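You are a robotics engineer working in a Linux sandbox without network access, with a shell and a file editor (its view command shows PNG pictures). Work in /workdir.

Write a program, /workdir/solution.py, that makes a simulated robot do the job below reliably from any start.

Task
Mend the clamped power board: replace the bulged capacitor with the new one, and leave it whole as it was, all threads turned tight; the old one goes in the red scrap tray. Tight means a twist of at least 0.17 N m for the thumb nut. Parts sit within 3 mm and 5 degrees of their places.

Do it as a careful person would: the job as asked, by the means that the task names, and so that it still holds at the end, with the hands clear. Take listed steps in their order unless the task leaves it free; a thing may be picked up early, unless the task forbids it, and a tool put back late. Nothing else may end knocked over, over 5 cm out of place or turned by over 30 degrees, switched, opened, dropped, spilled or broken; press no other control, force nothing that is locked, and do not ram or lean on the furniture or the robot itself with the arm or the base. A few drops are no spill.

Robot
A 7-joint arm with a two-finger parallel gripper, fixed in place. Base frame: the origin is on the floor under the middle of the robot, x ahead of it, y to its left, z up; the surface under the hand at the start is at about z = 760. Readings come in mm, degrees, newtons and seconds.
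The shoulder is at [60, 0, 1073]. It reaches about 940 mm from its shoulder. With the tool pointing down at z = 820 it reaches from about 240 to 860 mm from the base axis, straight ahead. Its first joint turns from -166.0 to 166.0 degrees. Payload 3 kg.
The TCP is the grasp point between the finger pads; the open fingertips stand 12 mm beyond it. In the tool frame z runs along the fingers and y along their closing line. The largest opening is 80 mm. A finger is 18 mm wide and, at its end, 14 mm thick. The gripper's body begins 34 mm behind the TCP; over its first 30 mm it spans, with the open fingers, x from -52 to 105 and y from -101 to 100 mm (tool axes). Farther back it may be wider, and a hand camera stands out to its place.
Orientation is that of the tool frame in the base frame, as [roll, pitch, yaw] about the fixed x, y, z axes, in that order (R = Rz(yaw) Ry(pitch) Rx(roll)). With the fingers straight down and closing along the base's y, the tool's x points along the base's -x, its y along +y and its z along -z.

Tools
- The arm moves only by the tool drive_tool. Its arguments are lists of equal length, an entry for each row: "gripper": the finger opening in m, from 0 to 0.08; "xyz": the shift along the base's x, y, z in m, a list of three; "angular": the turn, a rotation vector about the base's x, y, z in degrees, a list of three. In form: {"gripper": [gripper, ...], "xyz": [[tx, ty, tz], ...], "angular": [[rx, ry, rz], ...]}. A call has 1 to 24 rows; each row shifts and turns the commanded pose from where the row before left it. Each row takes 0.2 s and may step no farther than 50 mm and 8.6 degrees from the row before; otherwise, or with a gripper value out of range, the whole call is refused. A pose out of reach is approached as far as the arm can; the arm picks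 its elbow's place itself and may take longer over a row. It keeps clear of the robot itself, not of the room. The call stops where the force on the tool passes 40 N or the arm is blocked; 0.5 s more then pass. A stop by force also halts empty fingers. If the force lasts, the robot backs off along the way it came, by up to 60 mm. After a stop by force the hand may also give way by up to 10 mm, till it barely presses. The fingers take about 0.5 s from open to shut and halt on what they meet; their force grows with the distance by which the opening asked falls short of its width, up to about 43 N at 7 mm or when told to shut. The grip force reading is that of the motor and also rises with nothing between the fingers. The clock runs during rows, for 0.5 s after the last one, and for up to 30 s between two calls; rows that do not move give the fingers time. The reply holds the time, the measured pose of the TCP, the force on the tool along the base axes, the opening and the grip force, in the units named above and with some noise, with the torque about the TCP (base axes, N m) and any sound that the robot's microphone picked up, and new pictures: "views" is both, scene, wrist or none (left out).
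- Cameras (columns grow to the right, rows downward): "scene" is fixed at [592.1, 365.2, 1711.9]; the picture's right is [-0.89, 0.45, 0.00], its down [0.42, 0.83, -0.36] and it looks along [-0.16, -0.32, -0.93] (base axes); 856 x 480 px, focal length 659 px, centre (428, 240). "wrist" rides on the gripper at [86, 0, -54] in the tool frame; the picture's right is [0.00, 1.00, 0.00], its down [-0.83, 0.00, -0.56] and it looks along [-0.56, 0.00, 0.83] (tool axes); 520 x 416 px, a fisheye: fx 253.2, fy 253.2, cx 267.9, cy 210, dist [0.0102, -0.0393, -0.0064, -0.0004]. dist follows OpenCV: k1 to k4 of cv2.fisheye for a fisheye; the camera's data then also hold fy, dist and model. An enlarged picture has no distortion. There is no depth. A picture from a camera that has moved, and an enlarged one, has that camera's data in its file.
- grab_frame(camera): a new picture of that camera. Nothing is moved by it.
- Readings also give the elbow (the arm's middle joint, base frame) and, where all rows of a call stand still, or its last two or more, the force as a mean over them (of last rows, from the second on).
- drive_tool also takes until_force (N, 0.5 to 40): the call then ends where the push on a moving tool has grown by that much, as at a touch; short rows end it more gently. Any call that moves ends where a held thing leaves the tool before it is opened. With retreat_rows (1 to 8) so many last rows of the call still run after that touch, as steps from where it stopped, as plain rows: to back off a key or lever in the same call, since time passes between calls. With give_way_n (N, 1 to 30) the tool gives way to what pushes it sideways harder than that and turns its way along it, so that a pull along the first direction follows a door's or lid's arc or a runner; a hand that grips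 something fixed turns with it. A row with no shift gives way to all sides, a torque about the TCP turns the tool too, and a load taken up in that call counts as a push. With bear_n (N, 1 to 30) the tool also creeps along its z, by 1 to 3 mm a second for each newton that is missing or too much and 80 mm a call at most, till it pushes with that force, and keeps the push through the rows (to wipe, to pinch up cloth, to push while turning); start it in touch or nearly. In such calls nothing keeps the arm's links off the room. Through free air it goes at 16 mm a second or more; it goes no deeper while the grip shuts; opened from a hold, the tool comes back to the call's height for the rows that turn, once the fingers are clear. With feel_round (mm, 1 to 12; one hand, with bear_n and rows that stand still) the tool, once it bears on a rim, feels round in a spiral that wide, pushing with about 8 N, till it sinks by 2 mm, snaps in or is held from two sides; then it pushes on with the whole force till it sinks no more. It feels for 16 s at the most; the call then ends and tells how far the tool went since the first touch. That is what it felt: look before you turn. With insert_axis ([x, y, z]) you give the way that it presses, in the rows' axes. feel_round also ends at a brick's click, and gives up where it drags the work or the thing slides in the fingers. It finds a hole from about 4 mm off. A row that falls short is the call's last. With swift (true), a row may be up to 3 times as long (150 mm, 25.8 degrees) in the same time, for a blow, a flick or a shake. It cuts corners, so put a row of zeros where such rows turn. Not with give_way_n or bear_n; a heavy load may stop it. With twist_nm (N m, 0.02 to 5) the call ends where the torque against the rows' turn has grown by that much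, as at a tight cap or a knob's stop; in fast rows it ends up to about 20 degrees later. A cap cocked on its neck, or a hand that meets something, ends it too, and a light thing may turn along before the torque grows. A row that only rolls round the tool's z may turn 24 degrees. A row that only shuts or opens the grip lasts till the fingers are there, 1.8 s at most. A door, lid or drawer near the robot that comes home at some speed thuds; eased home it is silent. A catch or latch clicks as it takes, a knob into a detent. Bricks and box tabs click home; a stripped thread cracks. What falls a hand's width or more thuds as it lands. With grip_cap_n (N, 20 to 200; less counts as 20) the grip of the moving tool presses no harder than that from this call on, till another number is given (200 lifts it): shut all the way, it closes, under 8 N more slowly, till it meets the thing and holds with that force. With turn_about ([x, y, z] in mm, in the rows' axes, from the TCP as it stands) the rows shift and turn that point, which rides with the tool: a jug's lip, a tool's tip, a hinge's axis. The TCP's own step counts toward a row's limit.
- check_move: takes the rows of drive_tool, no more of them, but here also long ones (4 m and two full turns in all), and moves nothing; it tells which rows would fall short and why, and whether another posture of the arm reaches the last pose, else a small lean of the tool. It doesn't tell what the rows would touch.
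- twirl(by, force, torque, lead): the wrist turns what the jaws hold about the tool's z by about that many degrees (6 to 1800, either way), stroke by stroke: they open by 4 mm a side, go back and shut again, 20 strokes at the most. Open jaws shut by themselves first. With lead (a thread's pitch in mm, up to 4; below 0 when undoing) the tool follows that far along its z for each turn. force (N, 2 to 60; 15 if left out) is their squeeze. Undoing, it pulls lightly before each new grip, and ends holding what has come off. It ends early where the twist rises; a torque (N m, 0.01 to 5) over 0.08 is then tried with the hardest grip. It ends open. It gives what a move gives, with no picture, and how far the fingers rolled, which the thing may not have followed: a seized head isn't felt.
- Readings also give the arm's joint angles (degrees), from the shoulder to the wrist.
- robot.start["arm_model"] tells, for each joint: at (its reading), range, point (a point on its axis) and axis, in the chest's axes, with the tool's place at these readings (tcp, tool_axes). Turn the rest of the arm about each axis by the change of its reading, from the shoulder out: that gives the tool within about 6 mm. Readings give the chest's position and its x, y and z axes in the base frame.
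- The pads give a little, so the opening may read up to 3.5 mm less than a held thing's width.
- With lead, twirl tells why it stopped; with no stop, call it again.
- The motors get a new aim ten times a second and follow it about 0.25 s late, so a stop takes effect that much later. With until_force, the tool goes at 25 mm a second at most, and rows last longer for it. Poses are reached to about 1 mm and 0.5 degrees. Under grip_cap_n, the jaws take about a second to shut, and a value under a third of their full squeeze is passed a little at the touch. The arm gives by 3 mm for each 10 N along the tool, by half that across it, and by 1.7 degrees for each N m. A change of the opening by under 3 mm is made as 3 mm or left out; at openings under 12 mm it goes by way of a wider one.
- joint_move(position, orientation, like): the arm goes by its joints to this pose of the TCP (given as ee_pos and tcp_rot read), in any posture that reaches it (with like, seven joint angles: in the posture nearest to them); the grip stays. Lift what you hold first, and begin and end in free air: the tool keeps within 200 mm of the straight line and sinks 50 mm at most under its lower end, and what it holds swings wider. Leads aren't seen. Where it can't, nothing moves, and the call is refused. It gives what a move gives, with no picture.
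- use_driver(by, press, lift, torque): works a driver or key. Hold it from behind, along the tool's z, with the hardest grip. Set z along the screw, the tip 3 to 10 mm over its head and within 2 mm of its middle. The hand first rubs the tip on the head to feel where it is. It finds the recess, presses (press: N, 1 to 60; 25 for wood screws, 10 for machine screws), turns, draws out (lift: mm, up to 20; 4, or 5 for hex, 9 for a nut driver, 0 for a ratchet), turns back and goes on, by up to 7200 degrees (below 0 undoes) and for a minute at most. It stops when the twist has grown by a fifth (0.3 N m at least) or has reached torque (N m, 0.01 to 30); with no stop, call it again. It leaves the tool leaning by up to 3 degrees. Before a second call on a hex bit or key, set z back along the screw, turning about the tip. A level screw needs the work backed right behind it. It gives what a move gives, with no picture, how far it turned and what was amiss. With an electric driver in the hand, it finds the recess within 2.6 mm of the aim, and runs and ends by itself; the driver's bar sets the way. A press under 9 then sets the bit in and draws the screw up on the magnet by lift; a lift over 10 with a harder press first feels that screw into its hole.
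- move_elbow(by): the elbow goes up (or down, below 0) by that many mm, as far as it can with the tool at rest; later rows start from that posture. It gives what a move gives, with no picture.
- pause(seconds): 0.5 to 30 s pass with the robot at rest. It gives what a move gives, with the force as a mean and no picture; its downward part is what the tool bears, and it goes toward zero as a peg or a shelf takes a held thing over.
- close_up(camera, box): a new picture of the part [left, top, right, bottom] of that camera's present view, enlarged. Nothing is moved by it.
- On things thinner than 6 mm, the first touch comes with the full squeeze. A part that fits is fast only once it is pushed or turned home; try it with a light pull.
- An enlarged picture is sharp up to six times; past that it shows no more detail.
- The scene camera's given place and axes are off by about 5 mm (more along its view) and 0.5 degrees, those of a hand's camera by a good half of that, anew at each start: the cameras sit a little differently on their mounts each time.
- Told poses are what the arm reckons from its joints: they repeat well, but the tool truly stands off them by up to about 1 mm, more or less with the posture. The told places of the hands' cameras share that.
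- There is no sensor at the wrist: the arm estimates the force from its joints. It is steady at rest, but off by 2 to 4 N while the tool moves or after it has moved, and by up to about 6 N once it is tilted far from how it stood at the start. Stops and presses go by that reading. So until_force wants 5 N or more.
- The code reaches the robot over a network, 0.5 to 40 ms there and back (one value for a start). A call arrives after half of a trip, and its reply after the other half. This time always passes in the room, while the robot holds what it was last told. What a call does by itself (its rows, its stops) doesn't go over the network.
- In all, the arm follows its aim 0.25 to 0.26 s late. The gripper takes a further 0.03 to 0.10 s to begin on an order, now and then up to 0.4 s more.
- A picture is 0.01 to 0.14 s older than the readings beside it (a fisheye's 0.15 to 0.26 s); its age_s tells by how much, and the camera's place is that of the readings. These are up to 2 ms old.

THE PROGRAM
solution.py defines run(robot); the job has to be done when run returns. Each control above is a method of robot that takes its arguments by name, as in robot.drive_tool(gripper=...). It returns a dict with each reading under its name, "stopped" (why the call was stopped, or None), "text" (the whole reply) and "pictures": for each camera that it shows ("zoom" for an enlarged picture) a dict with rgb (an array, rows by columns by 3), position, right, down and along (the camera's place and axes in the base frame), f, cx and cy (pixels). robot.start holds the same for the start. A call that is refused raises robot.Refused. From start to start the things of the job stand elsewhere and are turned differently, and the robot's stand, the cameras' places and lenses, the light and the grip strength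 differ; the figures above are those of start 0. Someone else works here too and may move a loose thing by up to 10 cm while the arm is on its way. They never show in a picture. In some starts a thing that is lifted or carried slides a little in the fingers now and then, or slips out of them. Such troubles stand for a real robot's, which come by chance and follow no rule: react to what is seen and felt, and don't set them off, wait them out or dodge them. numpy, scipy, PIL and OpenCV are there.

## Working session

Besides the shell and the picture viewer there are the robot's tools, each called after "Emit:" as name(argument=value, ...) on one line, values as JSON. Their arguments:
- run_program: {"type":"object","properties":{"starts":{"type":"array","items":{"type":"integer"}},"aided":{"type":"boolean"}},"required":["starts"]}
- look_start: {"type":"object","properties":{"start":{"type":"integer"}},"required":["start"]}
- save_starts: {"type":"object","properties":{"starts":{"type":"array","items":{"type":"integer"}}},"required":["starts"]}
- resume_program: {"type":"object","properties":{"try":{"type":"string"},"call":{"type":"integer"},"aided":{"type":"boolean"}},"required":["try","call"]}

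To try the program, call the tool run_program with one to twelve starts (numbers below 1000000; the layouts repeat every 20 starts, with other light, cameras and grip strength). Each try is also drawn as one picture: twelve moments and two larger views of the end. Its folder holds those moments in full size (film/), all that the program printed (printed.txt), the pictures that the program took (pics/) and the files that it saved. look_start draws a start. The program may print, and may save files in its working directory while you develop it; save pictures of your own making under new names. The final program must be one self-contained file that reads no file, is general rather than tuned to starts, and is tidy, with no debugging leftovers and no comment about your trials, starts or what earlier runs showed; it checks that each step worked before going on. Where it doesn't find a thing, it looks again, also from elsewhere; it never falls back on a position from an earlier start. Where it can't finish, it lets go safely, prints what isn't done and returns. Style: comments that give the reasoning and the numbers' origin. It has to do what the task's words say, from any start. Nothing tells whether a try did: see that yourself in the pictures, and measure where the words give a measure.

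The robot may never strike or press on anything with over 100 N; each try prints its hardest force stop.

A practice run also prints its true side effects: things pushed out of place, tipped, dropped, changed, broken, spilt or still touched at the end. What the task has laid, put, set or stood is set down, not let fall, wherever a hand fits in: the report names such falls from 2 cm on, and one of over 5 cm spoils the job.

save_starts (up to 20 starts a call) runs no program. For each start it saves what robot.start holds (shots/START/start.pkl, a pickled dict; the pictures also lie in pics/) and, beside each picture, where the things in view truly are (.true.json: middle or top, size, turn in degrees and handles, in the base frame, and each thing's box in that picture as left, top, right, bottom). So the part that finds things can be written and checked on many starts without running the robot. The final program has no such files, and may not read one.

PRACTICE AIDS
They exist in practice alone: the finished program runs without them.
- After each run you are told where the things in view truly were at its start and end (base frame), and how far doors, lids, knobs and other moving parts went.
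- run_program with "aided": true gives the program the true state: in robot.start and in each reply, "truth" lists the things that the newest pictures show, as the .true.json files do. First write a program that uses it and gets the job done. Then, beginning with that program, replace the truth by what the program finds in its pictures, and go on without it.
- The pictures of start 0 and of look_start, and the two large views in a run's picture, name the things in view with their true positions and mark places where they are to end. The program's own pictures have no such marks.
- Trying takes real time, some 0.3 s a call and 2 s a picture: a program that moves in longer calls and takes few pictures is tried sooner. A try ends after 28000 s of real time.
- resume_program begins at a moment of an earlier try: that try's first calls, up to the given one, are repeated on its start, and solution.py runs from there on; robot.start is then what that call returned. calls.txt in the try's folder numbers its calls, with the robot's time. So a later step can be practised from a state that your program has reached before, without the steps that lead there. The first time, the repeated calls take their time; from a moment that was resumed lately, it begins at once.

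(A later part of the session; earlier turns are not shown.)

```bash
cd /workdir && wc -l src/* && cat src/a_head.py src/b_vision.py
```

```text
   43 src/a_head.py
  255 src/b_vision.py
   90 src/c_shapes.py
  111 src/d_find.py
  209 src/e_bench.py
  140 src/f_arm.py
  382 src/g_worker.py
  289 src/h_job.py
 1519 total
"""Mends the clamped power board.

The two thumb nuts are undone, the hold-down bar is lifted off, the bulged capacitor goes into
the red tray, the new one is pressed into its socket, and bar and nuts go back on.

The scene camera only tells roughly where the board is. All else is measured with the hand's
camera, by fitting the parts' outlines to its pictures. Its mount is calibrated on the nuts first.
Each part is looked at before it is taken and after it is put down. One that has slipped or has
been moved is searched for, picked up as it lies, and set right before it is used.

Lengths are in mm, angles in degrees, forces in N. The board's frame has its origin on the table
under the middle of the bar, x along the bar and y toward the board's tall parts. A part's frame
has its origin in the middle of its top face, and z pointing out of that face.
"""

from collections import namedtuple
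from itertools import product

import cv2
import numpy as np
from scipy.optimize import least_squares
from scipy.spatial.transform import Rotation

TABLE = 760.0           # the height of the work surface, as given with the robot
TIP = 12.0              # the fingertips stand this far beyond the TCP

# The sizes of the parts and their heights over the table, measured in close-up pictures.
STUD_X = 94.0           # the studs stand this far to each side of the board's origin
SOCKETS_X = (-52.0, 0.0, 52.0)
PCB_TOP, CAP_TOP, BAR_TOP, STUD_TOP, NUT_TOP = 30.0, 66.0, 74.0, 83.0, 88.0
NUT_HEIGHT, BAR_HEIGHT, CAP_HEIGHT, PIN_LENGTH = 14.0, 8.0, 36.0, 5.0
NUT_WIDTH, BAR_WIDTH, CAP_WIDTH, BAR_LENGTH = 24.0, 13.0, 25.0, 212.0
THREAD_LENGTH = 6.0     # a loose nut sits on its stud this far above its tight place
HOLDER_TOP, CAP_TOP_IN_HOLDER = 16.0, 46.0
TRAY_FLOOR, TRAY_RIM = 4.0, 30.0

# What else stands on and round the board, measured likewise: x from, to; y from, to; top.
FIXTURES = [(-128, 128, -51, 121, PCB_TOP),                             # the board in its frame
            (-126, -115, -26, 94, 34), (115, 126, -26, 94, 34),         # clamps
            (-60, -20, 82, 100, 55), (60, 79, 56, 103, 55),             # heat sinks
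            (-98, -73, 68, 92, 44), (-3, 41, 56, 95, 55),               # transformers
            (94, 103, 52, 99, 40), (45, 76, -37, -30, 38),              # small capacitors, connector
            (-290, 70, 165, 330, 250)]                                  # the parts cabinet
# ---------------------------------------------------------------- geometry

UP = np.array([0.0, 0.0, 1.0])
OVER = np.diag([1.0, -1.0, -1.0])       # a half turn about x


def turned(axis, degrees):
    return Rotation.from_euler(axis, degrees, degrees=True).as_matrix()


def wrap(degrees):
    return (degrees + 180.0) % 360.0 - 180.0


def unit(v):
    return v / np.linalg.norm(v, axis=-1, keepdims=True)


class Pose:
    """A rigid frame: origin p and axes R (columns), both given in its parent frame."""

    def __init__(self, p=(0, 0, 0), R=None):
        self.p = np.array(p, float)
        self.R = np.eye(3) if R is None else R

    def __call__(self, points):
        return np.asarray(points, float) @ self.R.T + self.p

    def __mul__(self, other):
        return Pose(self(other.p), self.R @ other.R)

    def inverse(self):
        return Pose(-self.R.T @ self.p, self.R.T)

    def shifted(self, by):
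        return Pose(self.p + by, self.R)

    def nudged(self, step):
        """Shifted (mm) and turned (rotation vector, degrees) in its own axes."""
        return self * Pose(step[:3], Rotation.from_rotvec(step[3:], degrees=True).as_matrix())

    @property
    def yaw(self):
        return np.degrees(np.arctan2(self.R[1, 0], self.R[0, 0]))

    @property
    def tilt(self):
        """The angle between its z and straight up."""
        return np.degrees(np.arccos(np.clip(self.R[2, 2], -1, 1)))

    def gap_to(self, other):
        """The distance and the angle between two poses."""
        return np.linalg.norm(self.p - other.p), np.degrees(Rotation.from_matrix(self.R.T @ other.R).magnitude())


def upright(p, yaw=0.0):
    return Pose(p, turned("z", yaw))


def hand_at(p, heading):
    """The tool with its fingers down and its x (the camera's side) toward the heading."""
    return Pose(p, turned("z", heading) @ OVER)


def heading_of(tool):
    """The heading that a leaning tool would have if it were stood up by the shortest way."""
    return np.degrees(np.arctan2(tool.R[1, 0] + tool.R[0, 1], tool.R[0, 0] - tool.R[1, 1]))


def levelled(R):
    """R, tipped by the shortest way till its steepest axis is vertical."""
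    steepest = np.argmax(np.abs(R[2]))
    axis = R[:, steepest] * np.sign(R[2, steepest])
    return Rotation.from_quat([*np.cross(axis, UP), 1 + axis[2]]).as_matrix() @ R


def polar(radius, degrees, z):
    return np.array([radius * np.cos(np.radians(degrees)), radius * np.sin(np.radians(degrees)), z])


def bearing(point):
    return np.degrees(np.arctan2(point[1], point[0]))


def grid(xs, ys, zs=(0.0,)):
    return np.stack(np.meshgrid(xs, ys, zs), axis=-1).reshape(-1, 3).astype(float)


def ring(radius, zs, n=12):
    return np.array([polar(radius, 360 * k / n, z) for k in range(n) for z in zs])


# ---------------------------------------------------------------- pictures

class View:
    """A picture with its camera; mount_error corrects the camera's told pose."""

    def __init__(self, picture, mount_error=np.zeros(6)):
        self.data = picture
        self.rgb = picture["rgb"].astype(np.float32)
        axes = np.column_stack([picture[k] for k in ("right", "down", "along")])
        self.told = Pose(picture["position"], Rotation.from_matrix(axes).as_matrix())
        self.camera = self.told.nudged(mount_error)
        self.focal = np.array([picture["f"], picture.get("fy", picture["f"])])
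        self.centre = np.array([picture["cx"], picture["cy"]])
        self.blurred = {}

    def project(self, points):
        local = self.camera.inverse()(points)
        xy, z = local[..., :2], local[..., 2:]
        if self.data.get("model") == "fisheye":
            r = np.maximum(np.linalg.norm(xy, axis=-1, keepdims=True), 1e-9)
            # The lens shows nothing past 1.25 rad, and its polynomial folds back there.
            a = np.arctan2(r, z)
            bent = a * np.polyval([*self.data["dist"][::-1], 1.0], a * a)
            xy = xy * np.where(a < 1.25, bent, 9.0) / r
        else:
            xy = xy / np.maximum(z, 1e-3)
        return xy * self.focal + self.centre

    def shows(self, pixels, margin=2):
        size = np.array(self.rgb.shape[1::-1])
        return np.all((pixels >= margin) & (pixels < size - margin), axis=-1)

    def sample(self, pixels, blur=0.7):
        """Colours at pixels (an array rows x columns x 2)."""
        if blur not in self.blurred:
            self.blurred[blur] = cv2.GaussianBlur(self.rgb, (0, 0), blur)
        # OpenCV has a pixel's middle at whole numbers, the camera's data at halves.
        at = np.clip(pixels - 0.5, -9999, 9999).astype(np.float32)
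        return cv2.remap(self.blurred[blur], at, None, cv2.INTER_LINEAR, borderMode=cv2.BORDER_REPLICATE)

    def colours(self, points, blur=0.7):
        """Colours at a list of points in the room, and which of them lie in the picture."""
        pixels = self.project(points)
        return self.sample(pixels[None], blur)[0], self.shows(pixels)


# ---------------------------------------------------------------- outlines

# Points of a part's outline with their tangents. Seen from the camera, the side to the
# right of the tangent is brighter (sign 1), darker (-1) or just different (0).
Edge = namedtuple("Edge", "name points tangents sign")


def arc(name, radius, centre, sign, middle=0.0, half=180.0, n=40):
    """A level arc, counterclockwise from above, so that its right side is the outside."""
    a = np.radians(middle + half * ((np.arange(n) + 0.5) * 2 / n - 1))
    out = np.column_stack([np.cos(a), np.sin(a), 0 * a])
    return Edge(name, np.add(centre, radius * out), np.cross(UP, out), sign)


def line(name, start, end, sign, n=16):
    points = np.linspace(start, end, n)
    return Edge(name, points, np.tile(unit(points[-1] - points[0]), (n, 1)), sign)


class Outline:
    """A shape's edges as one view shows them at one pose, flattened into arrays."""

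    def __init__(self, view, shape, pose):
        edges = shape(pose.inverse()(view.camera.p))
        names = np.concatenate([[e.name] * len(e.points) for e in edges])
        signs = np.concatenate([[e.sign] * len(e.points) for e in edges])
        points = np.vstack([e.points for e in edges])
        pixels = view.project(pose(points))
        along = view.project(pose(points + 0.1 * np.vstack([e.tangents for e in edges]))) - pixels
        seen = view.shows(pixels)
        along = along[seen]
        self.view, self.all_names = view, names
        self.names, self.signs, self.points, self.pixels = names[seen], signs[seen], points[seen], pixels[seen]
        self.normals = unit(np.column_stack([-along[:, 1], along[:, 0]]))

    def contrast(self, shifts, width):
        """The step in colour across each edge point, moved by shifts (points x tries x 2).
        It is taken relative to the brightness there, so that it doesn't depend on the light."""
        at = self.pixels[:, None] + shifts
        across = width * self.normals[:, None]
        right, left = self.view.sample(at + across, 0.6 * width), self.view.sample(at - across, 0.6 * width)
        step, signs = right - left, self.signs[:, None]
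        size = np.where(signs == 0, np.sqrt((step ** 2).mean(axis=2)), signs * step.mean(axis=2))
        return size, size / (25.0 + 0.5 * (right + left).mean(axis=2))

    def matches(self, reach):
        """For each point: how far along its normal the picture's edge lies, and how clear it is."""
        offsets = np.linspace(-reach, reach, 4 * int(reach) + 1)
        size, relative = self.contrast(self.normals[:, None] * offsets[:, None], max(1.2, reach / 6))
        peak = (size[:, 1:-1] >= size[:, :-2]) & (size[:, 1:-1] > size[:, 2:])
        clear = np.clip(relative[:, 1:-1], 0, None)
        clear = peak * clear / (clear + 0.15)
        best = np.argmax(clear * (1 - 0.5 * (offsets[1:-1] / reach) ** 2), axis=1)
        rows = np.arange(len(best))
        a, b, c = (size[rows, best + k] for k in range(3))
        fraction = np.clip(0.5 * (a - c) / np.minimum(a - 2 * b + c, -1e-6), -1, 1)
        clear = clear[rows, best]
        # Grain and shading give steps of a few percent; they don't count as edges.
        return offsets[best + 1] + fraction * (offsets[1] - offsets[0]), np.where(clear > 0.2, clear, 0.0)


def best_shift(view, shape, pose, reach):
    """Slides the outline over the picture by up to reach mm; gives the pose where it fits best."""
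    outline = Outline(view, shape, pose)
    if len(outline.points) < 10:
        return pose, 0.0
    mm = np.linalg.norm(pose.p - view.camera.p) / view.focal[0]
    stride = max(1.0, round(reach / mm / 22))
    steps = np.arange(-reach / mm, reach / mm + stride, stride)
    shifts = np.stack(np.meshgrid(steps, steps), axis=-1).reshape(1, -1, 2)
    relative = outline.contrast(shifts, max(1.2, stride))[1]
    score = (relative / (np.abs(relative) + 0.15)).sum(axis=0) / len(outline.all_names)
    # The pixel shift is turned into a level shift, as things lie on level surfaces.
    slope = (view.project(pose.p + np.eye(3)[:2]) - view.project(pose.p)).T
    shift = np.linalg.lstsq(slope, shifts[0, np.argmax(score)], rcond=None)[0]
    return pose.shifted([*shift, 0.0]), score.max()


class Fit:
    """Pulls a shape's outline onto the edges in one or more views. slack tells how far the
    pose may well be from the guess: mm along and degrees about its own axes, 0 for fixed."""

    def __init__(self, views, shape, guess, slack, reaches=(14, 10, 7, 5, 3, 3, 2)):
        slack = np.array(slack, float)
        free = np.eye(6)[slack > 0] * slack
        x = np.zeros(len(free))
        for reach in reaches:
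            outlines = [Outline(view, shape, guess.nudged(x @ free)) for view in views]
            self.outlines = [o for o in outlines if len(o.points) >= 10]
            if not self.outlines:
                self.pose, self.share, self.shares = guess, 0.0, {}
                return
            offsets, clear = map(np.concatenate, zip(*(o.matches(reach) for o in self.outlines)))
            slopes = np.column_stack([self.moved(guess.nudged(x @ free + 0.01 * unit(f))) * 100 * np.linalg.norm(f)
                                      for f in free])
            step = np.zeros(len(free))
            for _ in range(5):
                # Edge points err together, so each one counts as if it were good to 2 px only.
                weights = clear / (1 + ((offsets - slopes @ step) / (0.3 * reach)) ** 2) ** 2 / 4
                weighted = slopes.T * weights
                step = np.linalg.solve(weighted @ slopes + np.eye(len(free)), weighted @ offsets - x)
            x = x + step
        self.pose = guess.nudged(x @ free)
        on_edge = (clear > 0) & (np.abs(offsets - slopes @ step) < 1.5)
        names = np.concatenate([o.names for o in self.outlines])
        all_names = np.concatenate([o.all_names for o in outlines])
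        self.share = on_edge.sum() / len(all_names)
        self.shares = {n: on_edge[names == n].sum() / (all_names == n).sum() for n in set(all_names)}

    def moved(self, pose):
        """How far the outlines' points go along their normals when the shape takes this pose."""
        return np.concatenate([((o.view.project(pose(o.points)) - o.pixels) * o.normals).sum(axis=1)
                               for o in self.outlines])


def best_of(fits):
    return max(fits, key=lambda fit: fit.share)
```

```bash
cd /workdir && cat src/c_shapes.py src/d_find.py
```

```text
# A shape gives the edges that can be seen from a place (eye) in the part's own frame.

def placed(edges, pose):
    return [edge._replace(points=pose(edge.points), tangents=edge.tangents @ pose.R.T) for edge in edges]


def overturned(shape, height, eye):
    """The edges of a shape that is given for the part's other end."""
    flip = Pose((0, 0, -height), OVER)
    return placed(shape(flip(eye)), flip)


def faces(eye, least=15.0):
    """Whether the top face is seen steeply enough for what is on it to show."""
    return eye[2] > np.hypot(*eye[:2]) * np.tan(np.radians(least))


def barrel(eye, radius, top, foot, n):
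    """The side of a cylinder: both flanks, with n points each, and the near half of both ends."""
    near, side = bearing(eye), np.degrees(np.arccos(min(1.0, radius / np.hypot(*eye[:2]))))
    edges = [arc("rim", radius, (0, 0, top), 0, near, 70, 24)]
    if side > 45:
        edges += [arc("foot", radius, (0, 0, foot), 0, near, 0.75 * side, 24)]
        edges += [line("side", polar(radius, a, top - 2), polar(radius, a, foot + 2), 0, n)
                  for a in (near + side, near - side)]
    return edges


def nut_shape(eye):
    if eye[2] < -NUT_HEIGHT / 2:
        return overturned(nut_shape, NUT_HEIGHT, eye)
    edges = barrel(eye, 11.9, 0, -NUT_HEIGHT, 6)
    if eye[2] > 0:
        edges += [arc("rim", 11.9, (0, 0, 0), 0, bearing(eye) + 180, 70, 28)]
    if faces(eye):
        edges += [arc("hole", 3.19, (0, 0, 0), 1, n=32)]
    return edges


def cap_end_shape(eye):
    """A capacitor with nothing on its nearer end. Its edges are rounded by about 1 mm."""
    edges = barrel(eye, 12.43, -1, 1.2 - CAP_HEIGHT, 16)
    if eye[2] > 0:
        edges += [arc("rim", 11.8, (0, 0, 0), 0, bearing(eye) + 180, 60, 20)]
    return edges


def cap_shape(eye):
    """A capacitor, however it is spun. Its top shows a bright disc."""
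    if eye[2] < -CAP_HEIGHT / 2:
        return overturned(cap_end_shape, CAP_HEIGHT, eye)
    return cap_end_shape(eye) + [arc("disc", 10.1, (0, 0, 0), -1, n=42)] * int(faces(eye))


def keyed_cap_shape(eye):
    """An upright capacitor. The disc has 14 flat sides, which fix the spin finely; the stripe
    on the -y side tells which way the keyed pins point."""
    corners = [polar(10.26, k * 360 / 14, 0) for k in range(15)]
    edges = [line("disc", 0.85 * a + 0.15 * b, 0.15 * a + 0.85 * b, -1, 4) for a, b in zip(corners, corners[1:])]
    edges += [line("stripe", polar(12.43, angle, -27), polar(12.43, angle, -4), sign)
              for angle, sign in ((-108.6, 1), (-71.4, -1)) if abs(wrap(angle - bearing(eye))) < 60]
    return edges + cap_end_shape(eye)


def bar_shape(eye):
    """The bar is polished. Only the face that is up shows, and brightly; the others mirror the table."""
    roll = 90 * round(bearing((eye[2], -eye[1])) / 90)
    x, (y, z) = BAR_LENGTH / 2, np.roll((BAR_WIDTH / 2, BAR_HEIGHT / 2), roll // 90)
    # The edges are rounded, so the outline lies half a millimetre under the face.
    corners = np.array([(-x, -y, z), (x, -y, z), (x, y, z), (-x, y, z), (-x, -y, z)]) - 0.5 * UP
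    edges = [line(name, a + unit(b - a), b - unit(b - a), -1, n)
             for a, b, (name, n) in zip(corners, corners[1:], [("side", 60), ("end", 14)] * 2)]
    if roll % 180 == 0:
        edges += [arc("hole", 3.75, (side * STUD_X, 0, z), 1, n=28) for side in (1, -1)]
    return placed(edges, Pose((0, 0, -BAR_HEIGHT / 2), turned("x", roll)))


def socket_shape(eye):
    """The white ring printed round the socket, and its three keyed holes."""
    edges = [arc("ring", 13.7, (0, 0, 0), 1, n=48), arc("ring", 14.6, (0, 0, 0), -1, n=48)]
    return edges + [arc("holes", 1.2, (x, y, 0.2), 1, n=12) for x, y in ((5, 0), (-5, 0), (0, 6))]


def recess_shape(eye):
    """The holder's round recess, and the well for the pins in its floor."""
    far = bearing(eye) + 180
    return [arc("rim", 13.25, (0, 0, 0), 0, n=48), arc("floor", 13.25, (0, 0, -6), 0, far, 70, 20),
            arc("well", 7.5, (0, 0, -6), 0, n=32)]


# ---------------------------------------------------------------- rough finding

class Plan:
    """What a view shows of a level square round centre, as seen from straight above."""

    def __init__(self, view, centre, half, cell, z):
        steps = np.arange(-half, half + cell, cell)
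        x, y = np.meshgrid(centre[0] + steps, centre[1] + steps)
        self.cell, self.points = cell, np.stack([x, y, np.full_like(x, z)], axis=-1)
        pixels = view.project(self.points)
        self.rgb = view.sample(pixels)
        # The fisheye's corners are black.
        self.seen = view.shows(pixels) & (self.rgb.max(axis=2) > 8)

    def mean_at(self, image, offsets):
        """For each cell, the mean of image at these offsets (mm) from it."""
        cells = np.round(offsets[:, :2] / self.cell).astype(int)
        pad, n = np.abs(cells).max(), len(image)
        padded = np.pad(image, pad, mode="edge")
        return sum(padded[pad + j:pad + j + n, pad + i:pad + i + n] for i, j in cells) / len(cells)


def blueness(rgb):
    return (rgb[..., 2] - rgb[..., 0]) / (rgb[..., 2] + rgb[..., 0] + 20)


def lightness(rgb):
    return np.log(rgb.mean(axis=-1) + 10)


def find_board(view, centre, half, cell, yaws):
    """The board's frame and a score up to 1. The board is known by the blue clamp frame round
    its golden face, and by the bright bar that ends in two dark nuts."""
    low = Plan(view, centre, half + 140, cell, TABLE + PCB_TOP)
    high = Plan(view, centre, half + 140, cell, TABLE + BAR_TOP + 4)
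    blue = np.where(low.seen, np.clip(blueness(low.rgb), -0.2, 0.1), -0.05) / 0.3
    light = lightness(high.rgb)
    across, along = np.linspace(-100, 100, 6), np.linspace(-25, 95, 5)
    frame = np.vstack([grid(across, (-45, 115)), grid((-121, 121), along)])
    face = np.vstack([grid(across, (-32, 45)), grid((-108, 108), along)])
    table = np.vstack([grid(across, (-66, 136)), grid((-144, 144), along)])
    best = (-np.inf, None)
    for yaw in yaws:
        turn = upright((0, 0, 0), yaw)
        rim = low.mean_at(blue, turn(frame)) - 0.5 * (low.mean_at(blue, turn(face)) + low.mean_at(blue, turn(table)))
        bar = high.mean_at(light, turn(grid(np.linspace(-70, 70, 8), (0,))))
        beside = high.mean_at(light, turn(grid(np.linspace(-70, 70, 4), (-18, 18))))
        nuts = np.maximum(*(high.mean_at(light, turn(grid((x - 6, x + 6), (-6, 6)))) for x in (STUD_X, -STUD_X)))
        # A board shows all three at once; other things show one or two at the most.
        signs = [np.tanh(np.maximum(s, 0)) for s in (2 * rim, 2.5 * (bar - beside), bar - nuts)]
        score = np.cbrt(signs[0] * signs[1] * signs[2]) * high.seen
        at = np.unravel_index(np.argmax(score), score.shape)
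        if score[at] > best[0]:
            best = (score[at], upright([*low.points[at][:2], TABLE], yaw))
    return best


def patches(plan, mask):
    """The pose on the table and the sides of the box round each patch in mask."""
    mask = cv2.morphologyEx((mask & plan.seen).astype(np.uint8), cv2.MORPH_OPEN, np.ones((3, 3)))
    for patch in cv2.findContours(mask, cv2.RETR_EXTERNAL, cv2.CHAIN_APPROX_SIMPLE)[0]:
        (i, j), sides, angle = cv2.minAreaRect(patch)
        yield upright([*plan.points[0, 0, :2] + np.array([i, j]) * plan.cell, TABLE], angle), np.array(sides) * plan.cell


def find_reddish(view, centre, height, size):
    """The pose and the sides of the red or pink box of about this size that is nearest to centre.
    In both colours green is low against red and blue together, be the light warm or cool."""
    plan = Plan(view, centre, 400, 2, TABLE + height)
    red, green, blue = np.moveaxis(np.log(plan.rgb + 10), 2, 0)
    found = [(pose, sides) for pose, sides in patches(plan, (red + blue - 2 * green > 0.18) & (red > green))
             if np.abs(np.sort(sides) / size - 1).max() < 0.3]
    return min(found, key=lambda f: np.linalg.norm((f[0].p - centre)[:2]), default=None)


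def warmth(rgb):
    return np.log((rgb[..., 0] + 10) / (rgb[..., 2] + 10))


def find_wood(view, board):
    """A plan of the table, and where it shows bare wood. The wood right in front of the board sets
    the measure: grey things and the floor are cooler than that by 0.4 and more, and paper is
    so bright that it has no colour left."""
    plan = Plan(view, board.p, 400, 4, TABLE)
    wood = np.median(warmth(view.colours(board(grid(np.linspace(-150, 150, 30), (-65, -80, -95))))[0]))
    rgb = cv2.blur(plan.rgb, (3, 3))
    return plan, plan.seen & (warmth(rgb) > wood - 0.24) & (rgb.min(axis=2) < 205)


def find_changes(before, after, board, footprint, yaws):
    """The poses at which two views from the same place differ over this footprint, clearest first."""
    scores, poses = [], []
    # A part's middle is some 10 mm over what it lies on: the table, or the board.
    for height, on_board in ((10.0, False), (PCB_TOP + 10.0, True)):
        old, new = (Plan(view, board.p, 450, 2, TABLE + height) for view in (before, after))
        ratio = np.log((new.rgb + 20) / (old.rgb + 20))
        # The median takes out a change of exposure. Grain alone gives up to 0.06.
        ratio = np.abs(ratio - np.median(ratio[old.seen & new.seen], axis=0)).max(axis=2)
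        changed = np.clip((ratio - 0.06) / 0.15, 0, 1) * (old.seen & new.seen)
        fits = np.array([new.mean_at(changed, upright((0, 0, 0), yaw)(footprint)) for yaw in yaws])
        local = board.inverse()(new.points)
        x0, x1, y0, y1, _ = FIXTURES[0]
        inside = np.maximum(np.abs(local[..., 0] - (x0 + x1) / 2) - (x1 - x0) / 2,
                            np.abs(local[..., 1] - (y0 + y1) / 2) - (y1 - y0) / 2)
        score = fits.max(axis=0) * (inside < 15 if on_board else inside > -15)
        for at in zip(*np.nonzero((score > 0.25) & (score == cv2.dilate(score, np.ones((21, 21)))))):
            scores.append(score[at])
            poses.append(upright(new.points[at], yaws[np.argmax(fits[:, at[0], at[1]])]))
    return [poses[i] for i in np.argsort(scores)[::-1]]
```

```bash
cd /workdir && cat src/e_bench.py src/f_arm.py
```

```text
# ---------------------------------------------------------------- parts, and room for the hand

class Trouble(Exception):
    """A step didn't work out."""


class Solid:
    """A box, or a cylinder along z, given by two corners in a frame."""

    def __init__(self, frame, low, high, cylinder=False):
        self.into = (frame * Pose(np.add(low, high) / 2)).inverse()
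        self.half, self.cylinder = np.subtract(high, low) / 2, cylinder

    def gaps(self, points):
        """Each point's distance from it; below 0 inside."""
        local = np.abs(self.into(points))
        if self.cylinder:
            local[..., 0], local[..., 1] = np.hypot(local[..., 0], local[..., 1]), 0.0
        out = local - self.half
        return np.linalg.norm(np.maximum(out, 0), axis=-1) + np.minimum(out.max(axis=-1), 0)


def post(frame, x, radius, top):
    return Solid(frame, (x - radius, -radius, 0), (x + radius, radius, top), cylinder=True)


# The hand in the tool frame. The task gives its outer bounds; the rest is measured in pictures.
HAND = np.vstack([grid(np.linspace(-20, 20, 7), np.linspace(-101, 101, 31), (-34,)),            # body
                  grid((-31, 31), np.linspace(-101, 101, 21), (-55, -80, -110)),
                  grid((-53, -46, -39), np.linspace(-16, 16, 5), (-47, -65, -83)),              # a box behind it
                  grid(np.linspace(30, 98, 11), np.linspace(-15, 15, 5), (-50,)),               # camera
                  grid((108.5,), np.linspace(-15, 15, 5), (-67,)),
                  ring(60, (-110,), 24), ring(90, (-160,), 24), ring(100, (-200, -240), 24)])   # wrist


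def hand_points(opening):
    """Points on the hand with the fingers so far open."""
    side = opening / 2
    fingers = [grid((-9, -3, 3, 9), np.outer((-1, 1), side + np.array(out)).ravel(), zs)
               for out, zs in (((0, 7, 14), (TIP, 3, -6)), ((20,), (-15,)), ((27,), (-24,)))]
    return np.vstack([*fingers, HAND])


# A way to take a part: the tool in the part's frame, the width between the pads, and what it is
# good for: "fitting" (straight from above), "raising" (a lying capacitor) or just "moving".
Hold = namedtuple("Hold", "tool width cost use")


class Part:
    """A loose part. In the fitting hold the fingertips reach depth past its middle. Other holds
    may be slid along it. pose is where it was last seen or left, home where it belongs."""

    def __init__(self, name, shape, size, depth, slides, pins=0.0):
        self.name, self.shape, self.depth, self.slides = name, shape, depth, slides
        length, self.width, self.height = size
        self.round, self.two_faced = length == self.width, not pins
        self.low = np.array([-length / 2, -self.width / 2, -self.height - pins])
        self.high = np.array([length / 2, self.width / 2, 0.0])
        self.middle = (self.low + self.high) / 2
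        if self.round:
            self.points = np.vstack([ring(length / 2, (0, -self.height)), ring(6, self.low[2:], 4)])
        else:
            self.points = grid(np.linspace(-length, length, 30) / 2, (self.low[1], self.high[1]), (0, -self.height))
        self.pose = self.home = self.spot = self.hold = self.in_hand = None
        self.mounted, self.lost = True, False

    def solid(self, pose):
        return Solid(pose, self.low, self.high, self.round)

    def laid(self, R, place):
        """Its pose with the attitude R, its middle over place and its lowest point at place's height."""
        return Pose([*(place - R @ self.middle)[:2], place[2] - (self.points @ R[2]).min()], R)

    def overturned(self, pose):
        """The same body with its ends swapped."""
        return pose * Pose((0, 0, -self.height), OVER)

    def slack(self, pose, shift, height, tilt, turn):
        """A fit's slack as it lies on something, whichever of its axes is the steepest.
        The bar lies on one of its faces, so its roll is left as it is."""
        steep = np.arange(3) == np.argmax(np.abs(pose.R[2]))
        return np.r_[np.where(steep, height, shift), np.where(steep, turn, tilt) * (self.round, 1, 1)]

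    def fit(self, views, pose, *slack, **options):
        return Fit(views, self.shape, pose, self.slack(pose, *slack), **options)

    def shaken(self, views, fit):
        """A fit can catch on the wrong one of two near edges. It is begun again from a little
        way off to each side, for as long as that makes it better."""
        steps = np.diag((4, 4, 4, 10, 10, 0) if self.round else (5, 4, 4, 0, 3, 0))
        for _ in range(4):
            other = best_of(self.fit(views, fit.pose.nudged(step), 3, 4, 6, 6) for step in (*steps, *-steps))
            if other.share < fit.share + 0.01:
                break
            fit = other
        return fit

    def named_anew(self, pose):
        """Of all the frames that describe the same body, the one that the holds are made for:
        top face up, y level if it lies on its side, and else x as near to its old way as can be."""
        if self.two_faced and pose.tilt > 90:
            pose = self.overturned(pose)
        z = pose.R[:, 2]
        if not self.round:
            return pose * upright((0, 0, 0), 180 * (pose.R[:, 0] @ self.pose.R[:, 0] < 0))
        y = unit(np.cross(UP, z) if 45 < pose.tilt < 135 else np.cross(z, self.home.R[:, 0]))
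        return Pose(pose.p, np.column_stack([np.cross(y, z), y, z]))

    def attitudes(self, yaw):
        """Ways in which it may have come to rest: on a face, on its side, or propped up."""
        if not self.round:
            return [turned("xyz", (roll, pitch, yaw + turn))
                    for roll, pitch, turn in product((0, 90), (0, 8, -8, 16, -16), (0, 4, -4))]
        lying = [(90, turn) for turn in range(0, 180 if self.two_faced else 360, 15)]
        propped = [(25, turn) for turn in range(0, 360, 60)]
        return [turned("yz", angles) for angles in [(0, yaw)] + [(180, yaw)] * (not self.two_faced) + lying + propped]

    def holds(self, pose):
        """The holds at this pose in which the hand comes from above and the fingers close about level."""
        # A capacitor's body has 14 flats; the pads go on two of them.
        spins = np.arange(14) * 360 / 14 if self.round else (0, 180)
        sides = [(turned("z", spin), self.width, 2 * abs(np.sin(np.radians(spin)))) for spin in spins]
        sides += [(turned("x", roll), -self.low[2], 0 if self.two_faced else 12) for roll in (90, -90)]
        for (R, width, cost), pitch in product(sides, range(-180, 180, 15)):
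            R = R @ turned("y", pitch) @ OVER
            across, down = pose.R[2] @ R[:, 1], -pose.R[2] @ R[:, 2]
            if abs(across) > 0.45 or down < 0.8:
                continue
            for slide, depth in product(self.slides, (7.0, 4.5, 1.5)):
                # A lying cylinder would squirt out of fingertips that barely pass its middle.
                if self.round and depth < 4 and 45 < pose.tilt < 135:
                    continue
                use = "moving"
                if width == self.width and pitch == 0 and depth == self.depth and not any(slide):
                    use = "fitting"
                elif width == self.width and pitch == -60 and depth == 4.5 and slide[2] > 0:
                    use = "raising"
                # The hand stands a little toward the camera, which then sees the bar's nearer hole.
                tool = Pose(self.middle + slide, R) * Pose((0 if self.round else 5, 0, depth - TIP))
                yield Hold(tool, width, cost + 30 * (1 - down) + 0.1 * np.linalg.norm(slide) - 0.5 * depth, use)


class Bench:
    """What is known of the things on the table."""

    def __init__(self):
        # Taken at these depths, a nut or the bar leaves the fingertips 2.5 mm over the table,
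        # and a capacitor in its socket leaves the gripper's body 7 mm over the studs.
        cap, ends = (CAP_WIDTH, CAP_WIDTH, CAP_HEIGHT), grid((0,), (0,), (0, 10, -8))
        self.nuts = [Part("thumb nut", nut_shape, (NUT_WIDTH, NUT_WIDTH, NUT_HEIGHT), 4.5, np.zeros((1, 3)))
                     for _ in range(2)]
        self.bar = Part("bar", bar_shape, (BAR_LENGTH, BAR_WIDTH, BAR_HEIGHT), 1.5, grid(np.arange(-40, 41, 10), (0,)))
        self.old = Part("bulged capacitor", cap_shape, cap, 1.5, ends, PIN_LENGTH)
        self.new = Part("new capacitor", cap_shape, cap, 1.5, ends, PIN_LENGTH)
        self.new.mounted = False
        self.parts = [*self.nuts, self.bar, self.old, self.new]
        self.board = self.holder = self.tray = self.tray_sides = self.plan = self.wood = None
        self.fixed = []

    def solids(self, but=None):
        """All that stands on the table, but for one part."""
        if self.board is None:
            return []
        solids = [Solid(self.board, (x0, y0, 0), (x1, y1, top)) for x0, x1, y0, y1, top in FIXTURES]
        solids += [post(self.board, x, 5.0, STUD_TOP) for x in (-STUD_X, STUD_X)] + self.fixed
        solids += [part.solid(part.pose) for part in self.parts if part is not but and part.pose and not part.lost]
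        if self.holder:
            solids += [Solid(self.holder, (-33, -33, 0), (33, 33, HOLDER_TOP))]
        if self.tray:
            x, y = self.tray_sides / 2
            walls = [(-x, -y, x, 8 - y), (-x, y - 8, x, y), (-x, -y, 8 - x, y), (x - 8, -y, x, y)]
            solids += [Solid(self.tray, (x0, y0, 0), (x1, y1, TRAY_RIM)) for x0, y0, x1, y1 in walls]
            solids += [Solid(self.tray, (-x, -y, 0), (x, y, TRAY_FLOOR))]
        return solids

    @staticmethod
    def gaps(points, solids):
        return np.min([points[..., 2] - TABLE] + [solid.gaps(points) for solid in solids], axis=0)

    def room(self, tool, opening, solids):
        """The room round the open hand, counted up to 10 mm; -inf if it would touch on its way in.
        The fingertips are meant to come close to what a part lies on, so they only have to clear."""
        points = hand_points(opening)
        gaps = self.gaps(tool(points), solids)
        if gaps.min() < 1.5 or self.gaps(tool(points - (0, 0, 25)), solids).min() < 1.5:
            return -np.inf
        return min(10.0, gaps[points[:, 2] < TIP].min())

    def over_board(self, part):
        x0, x1, y0, y1, _ = FIXTURES[0]
        return Solid(self.board, (x0, y0, 0), (x1, y1, 200)).gaps(part.pose(part.points)).min() < 10

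    def in_tray(self, part):
        local = self.tray.inverse()(part.pose(part.points))
        return np.all(np.abs(local[:, :2]) < self.tray_sides / 2) and local[:, 2].min() < TRAY_FLOOR + 6

    def free_space(self, part):
        """A function that tells, for points on the table, how far the bare wood reaches round them."""
        plan = self.plan
        others = self.solids(part) + [other.solid(other.spot) for other in self.parts if other.spot and other is not part]
        free = cv2.distanceTransform(np.pad(self.wood, 1).astype(np.uint8), cv2.DIST_L2, 5)[1:-1, 1:-1] * plan.cell
        free = np.minimum(free, np.min([solid.gaps(plan.points + UP * 4) for solid in others], axis=0))

        def at(points):
            cells = np.round((points - plan.points[0, 0])[..., :2] / plan.cell).astype(int).clip(0, len(free) - 1)
            return free[cells[..., 1], cells[..., 0]]
        return at


# ---------------------------------------------------------------- the arm

class Arm:
    """Moves, grips and looks. Each move starts from the measured pose, so errors don't add up."""

    def __init__(self, robot):
        self.robot, self.reply = robot, robot.start
        model = robot.start["arm_model"]
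        self.first_axis, self.mid_roll = np.array(model["point"][0]), np.mean(model["range"][-1])
        self.opening = min(80.0, robot.start["width"])
        self.held = None
        self.still = True
        self.lens = View(robot.start["pictures"]["wrist"])
        self.mount = self.pose.inverse() * self.lens.told
        self.mount_error = np.zeros(6)

    @property
    def pose(self):
        return Pose(self.reply["ee_pos"], turned("xyz", self.reply["tcp_rot"]))

    def turn_to(self, goal):
        """The turn about the vertical that leads to goal, and how far the last joint is from the
        middle of its range there. That joint takes up the turn against the arm's swing, and as
        its range is under a full turn, only one way round will do."""
        now = self.pose
        swing = wrap(bearing(goal.p - self.first_axis) - bearing(now.p - self.first_axis))
        unturned = self.reply["joint angles"][-1] + swing - self.mid_roll
        roll = wrap(unturned - heading_of(goal) + heading_of(now))
        return unturned - roll, abs(roll)

    def strain(self, goal):
        """A cost for coming near the last joint's ends (164 degrees from the middle), or for a
        wrist (210 mm up the tool) that is close to the robot's body or far out."""
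        roll, radius = self.turn_to(goal)[1], np.hypot(*goal((0, 0, -210))[:2])
        return 0.005 * roll + 0.25 * max(0, roll - 120) + 0.1 * max(0, 380 - radius, radius - 750)

    def path(self, start, goal, step):
        """Poses along a straight line, no more than step mm or a quarter as many degrees apart."""
        turn = self.turn_to(goal)[0]
        lean = Rotation.from_matrix(turned("z", -turn) @ goal.R @ start.R.T).as_rotvec(degrees=True)
        n = int(max(np.linalg.norm(goal.p - start.p), 4 * (abs(turn) + np.linalg.norm(lean))) / step) + 1
        return [Pose(start.p + t * (goal.p - start.p),
                     turned("z", t * turn) @ Rotation.from_rotvec(t * lean, degrees=True).as_matrix() @ start.R)
                for t in np.linspace(0, 1, n + 1)]

    def rows(self, poses):
        pairs = list(zip(poses, poses[1:]))
        return {"gripper": [self.opening / 1000] * len(pairs), "xyz": [((b.p - a.p) / 1000).tolist() for a, b in pairs],
                "angular": [Rotation.from_matrix(b.R @ a.R.T).as_rotvec(degrees=True).tolist() for a, b in pairs]}

    def reaches(self, poses):
        return "every row is in reach" in self.robot.check_move(**self.rows([self.pose, *poses]))["text"]

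    def note(self, reply):
        self.reply, part = reply, self.held
        # The pads give, so the opening reads up to 3.5 mm less than the held width.
        if part and (reply["width"] < part.hold.width - 5 or "left the tool" in (reply["stopped"] or "")):
            part.pose, part.lost, self.held, self.still = self.pose * part.in_hand, True, None, False
            raise Trouble(f"the {part.name} slipped out of the fingers")

    def drive(self, poses, rest=0, **options):
        """Runs the rows from pose to pose, then rest rows of standing still. True if a touch ended it."""
        self.still = len(poses) == 1 or rest >= 3
        poses = poses + poses[-1:] * rest
        for first in range(0, len(poses) - 1, 24):
            self.note(self.robot.drive_tool(**self.rows(poses[first:first + 25]), views="none", **options))
            if self.reply["stopped"]:
                self.still = False
                if "until_force" in options:
                    return True
                raise Trouble(f"the arm was stopped ({self.reply['stopped']})")
        return False

    def go(self, goal, step=32.0, rest=0):
        self.drive(self.path(self.pose, goal, step), rest)
        if np.linalg.norm(self.pose.p - goal.p) > 6:
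            raise Trouble("a pose was out of reach")

    def settle(self, goal):
        """Goes to goal and trims away what friction in the joints leaves over."""
        for _ in range(3):
            self.go(goal, 20.0, rest=3)
            miss = goal.inverse()(self.pose.p)
            if np.hypot(*miss[:2]) < 0.4 and goal.gap_to(self.pose)[1] < 0.4:
                break

    def shift(self, by, step=10.0, **options):
        """A straight move that leaves the rest of the aim as it is."""
        return self.drive([Pose(p) for p in np.linspace(0 * by, by, int(np.linalg.norm(by) / step) + 2)], **options)

    def feel_to(self, point, past=0.0, force=6.0, way=-UP):
        """Goes along way until it bears on something, or to past mm beyond point.
        Gives how far short of point it ended."""
        short = (point - self.pose.p) @ way
        for _ in range(3):
            before = self.reply["wrist_force"] @ way
            touched = self.shift(way * (short + past), 4.0 if short > 40 else 2.0, until_force=force)
            short = (point - self.pose.p) @ way
            # The force is an estimate that jumps in motion; a true touch at the wrong place holds.
            if not touched or short < 1.5 or before - self.reply["wrist_force"] @ way > 0.6 * force:
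                break
        return short

    def grip(self, opening, **options):
        self.opening = opening
        self.drive([Pose()], rest=2, **options)

    def free_shoulder(self):
        """With the upper arm upright, the first and third joints line up. In a twirl they would whip
        round against each other and jerk the hand sideways, so the elbow is swung out first."""
        if abs(self.reply["joint angles"][1]) < 15:
            self.note(self.robot.move_elbow(by=-30))

    def twirl(self, **options):
        """Gives why it stopped and how far the fingers rolled."""
        self.still = False
        self.note(self.robot.twirl(**options))
        return self.reply["stopped"] or "", abs(self.reply.get("fingers rolled", 0.0))

    def steady(self):
        # A picture is a quarter second old, and the arm needs about a second to come to rest.
        if not self.still:
            self.drive([Pose()], rest=2)

    def look(self):
        self.steady()
        return View(self.robot.grab_frame(camera="wrist")["pictures"]["wrist"], self.mount_error)

    def look_at(self, point, radius):
        """A close-up of a ball of this radius round point."""
        self.steady()
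        self.lens.camera = (self.pose * self.mount).nudged(self.mount_error)
        size = np.array(self.lens.rgb.shape[1::-1])
        # Past sixfold there is no more detail.
        half = np.clip(radius * self.lens.focal[0] / np.linalg.norm(point - self.lens.camera.p), size[0] / 12, 200)
        middle = np.clip(self.lens.project(point), half, size - half)
        box = [int(v) for v in (*(middle - half), *(middle + half))]
        return View(self.robot.close_up(camera="wrist", box=box)["pictures"]["zoom"], self.mount_error)
```

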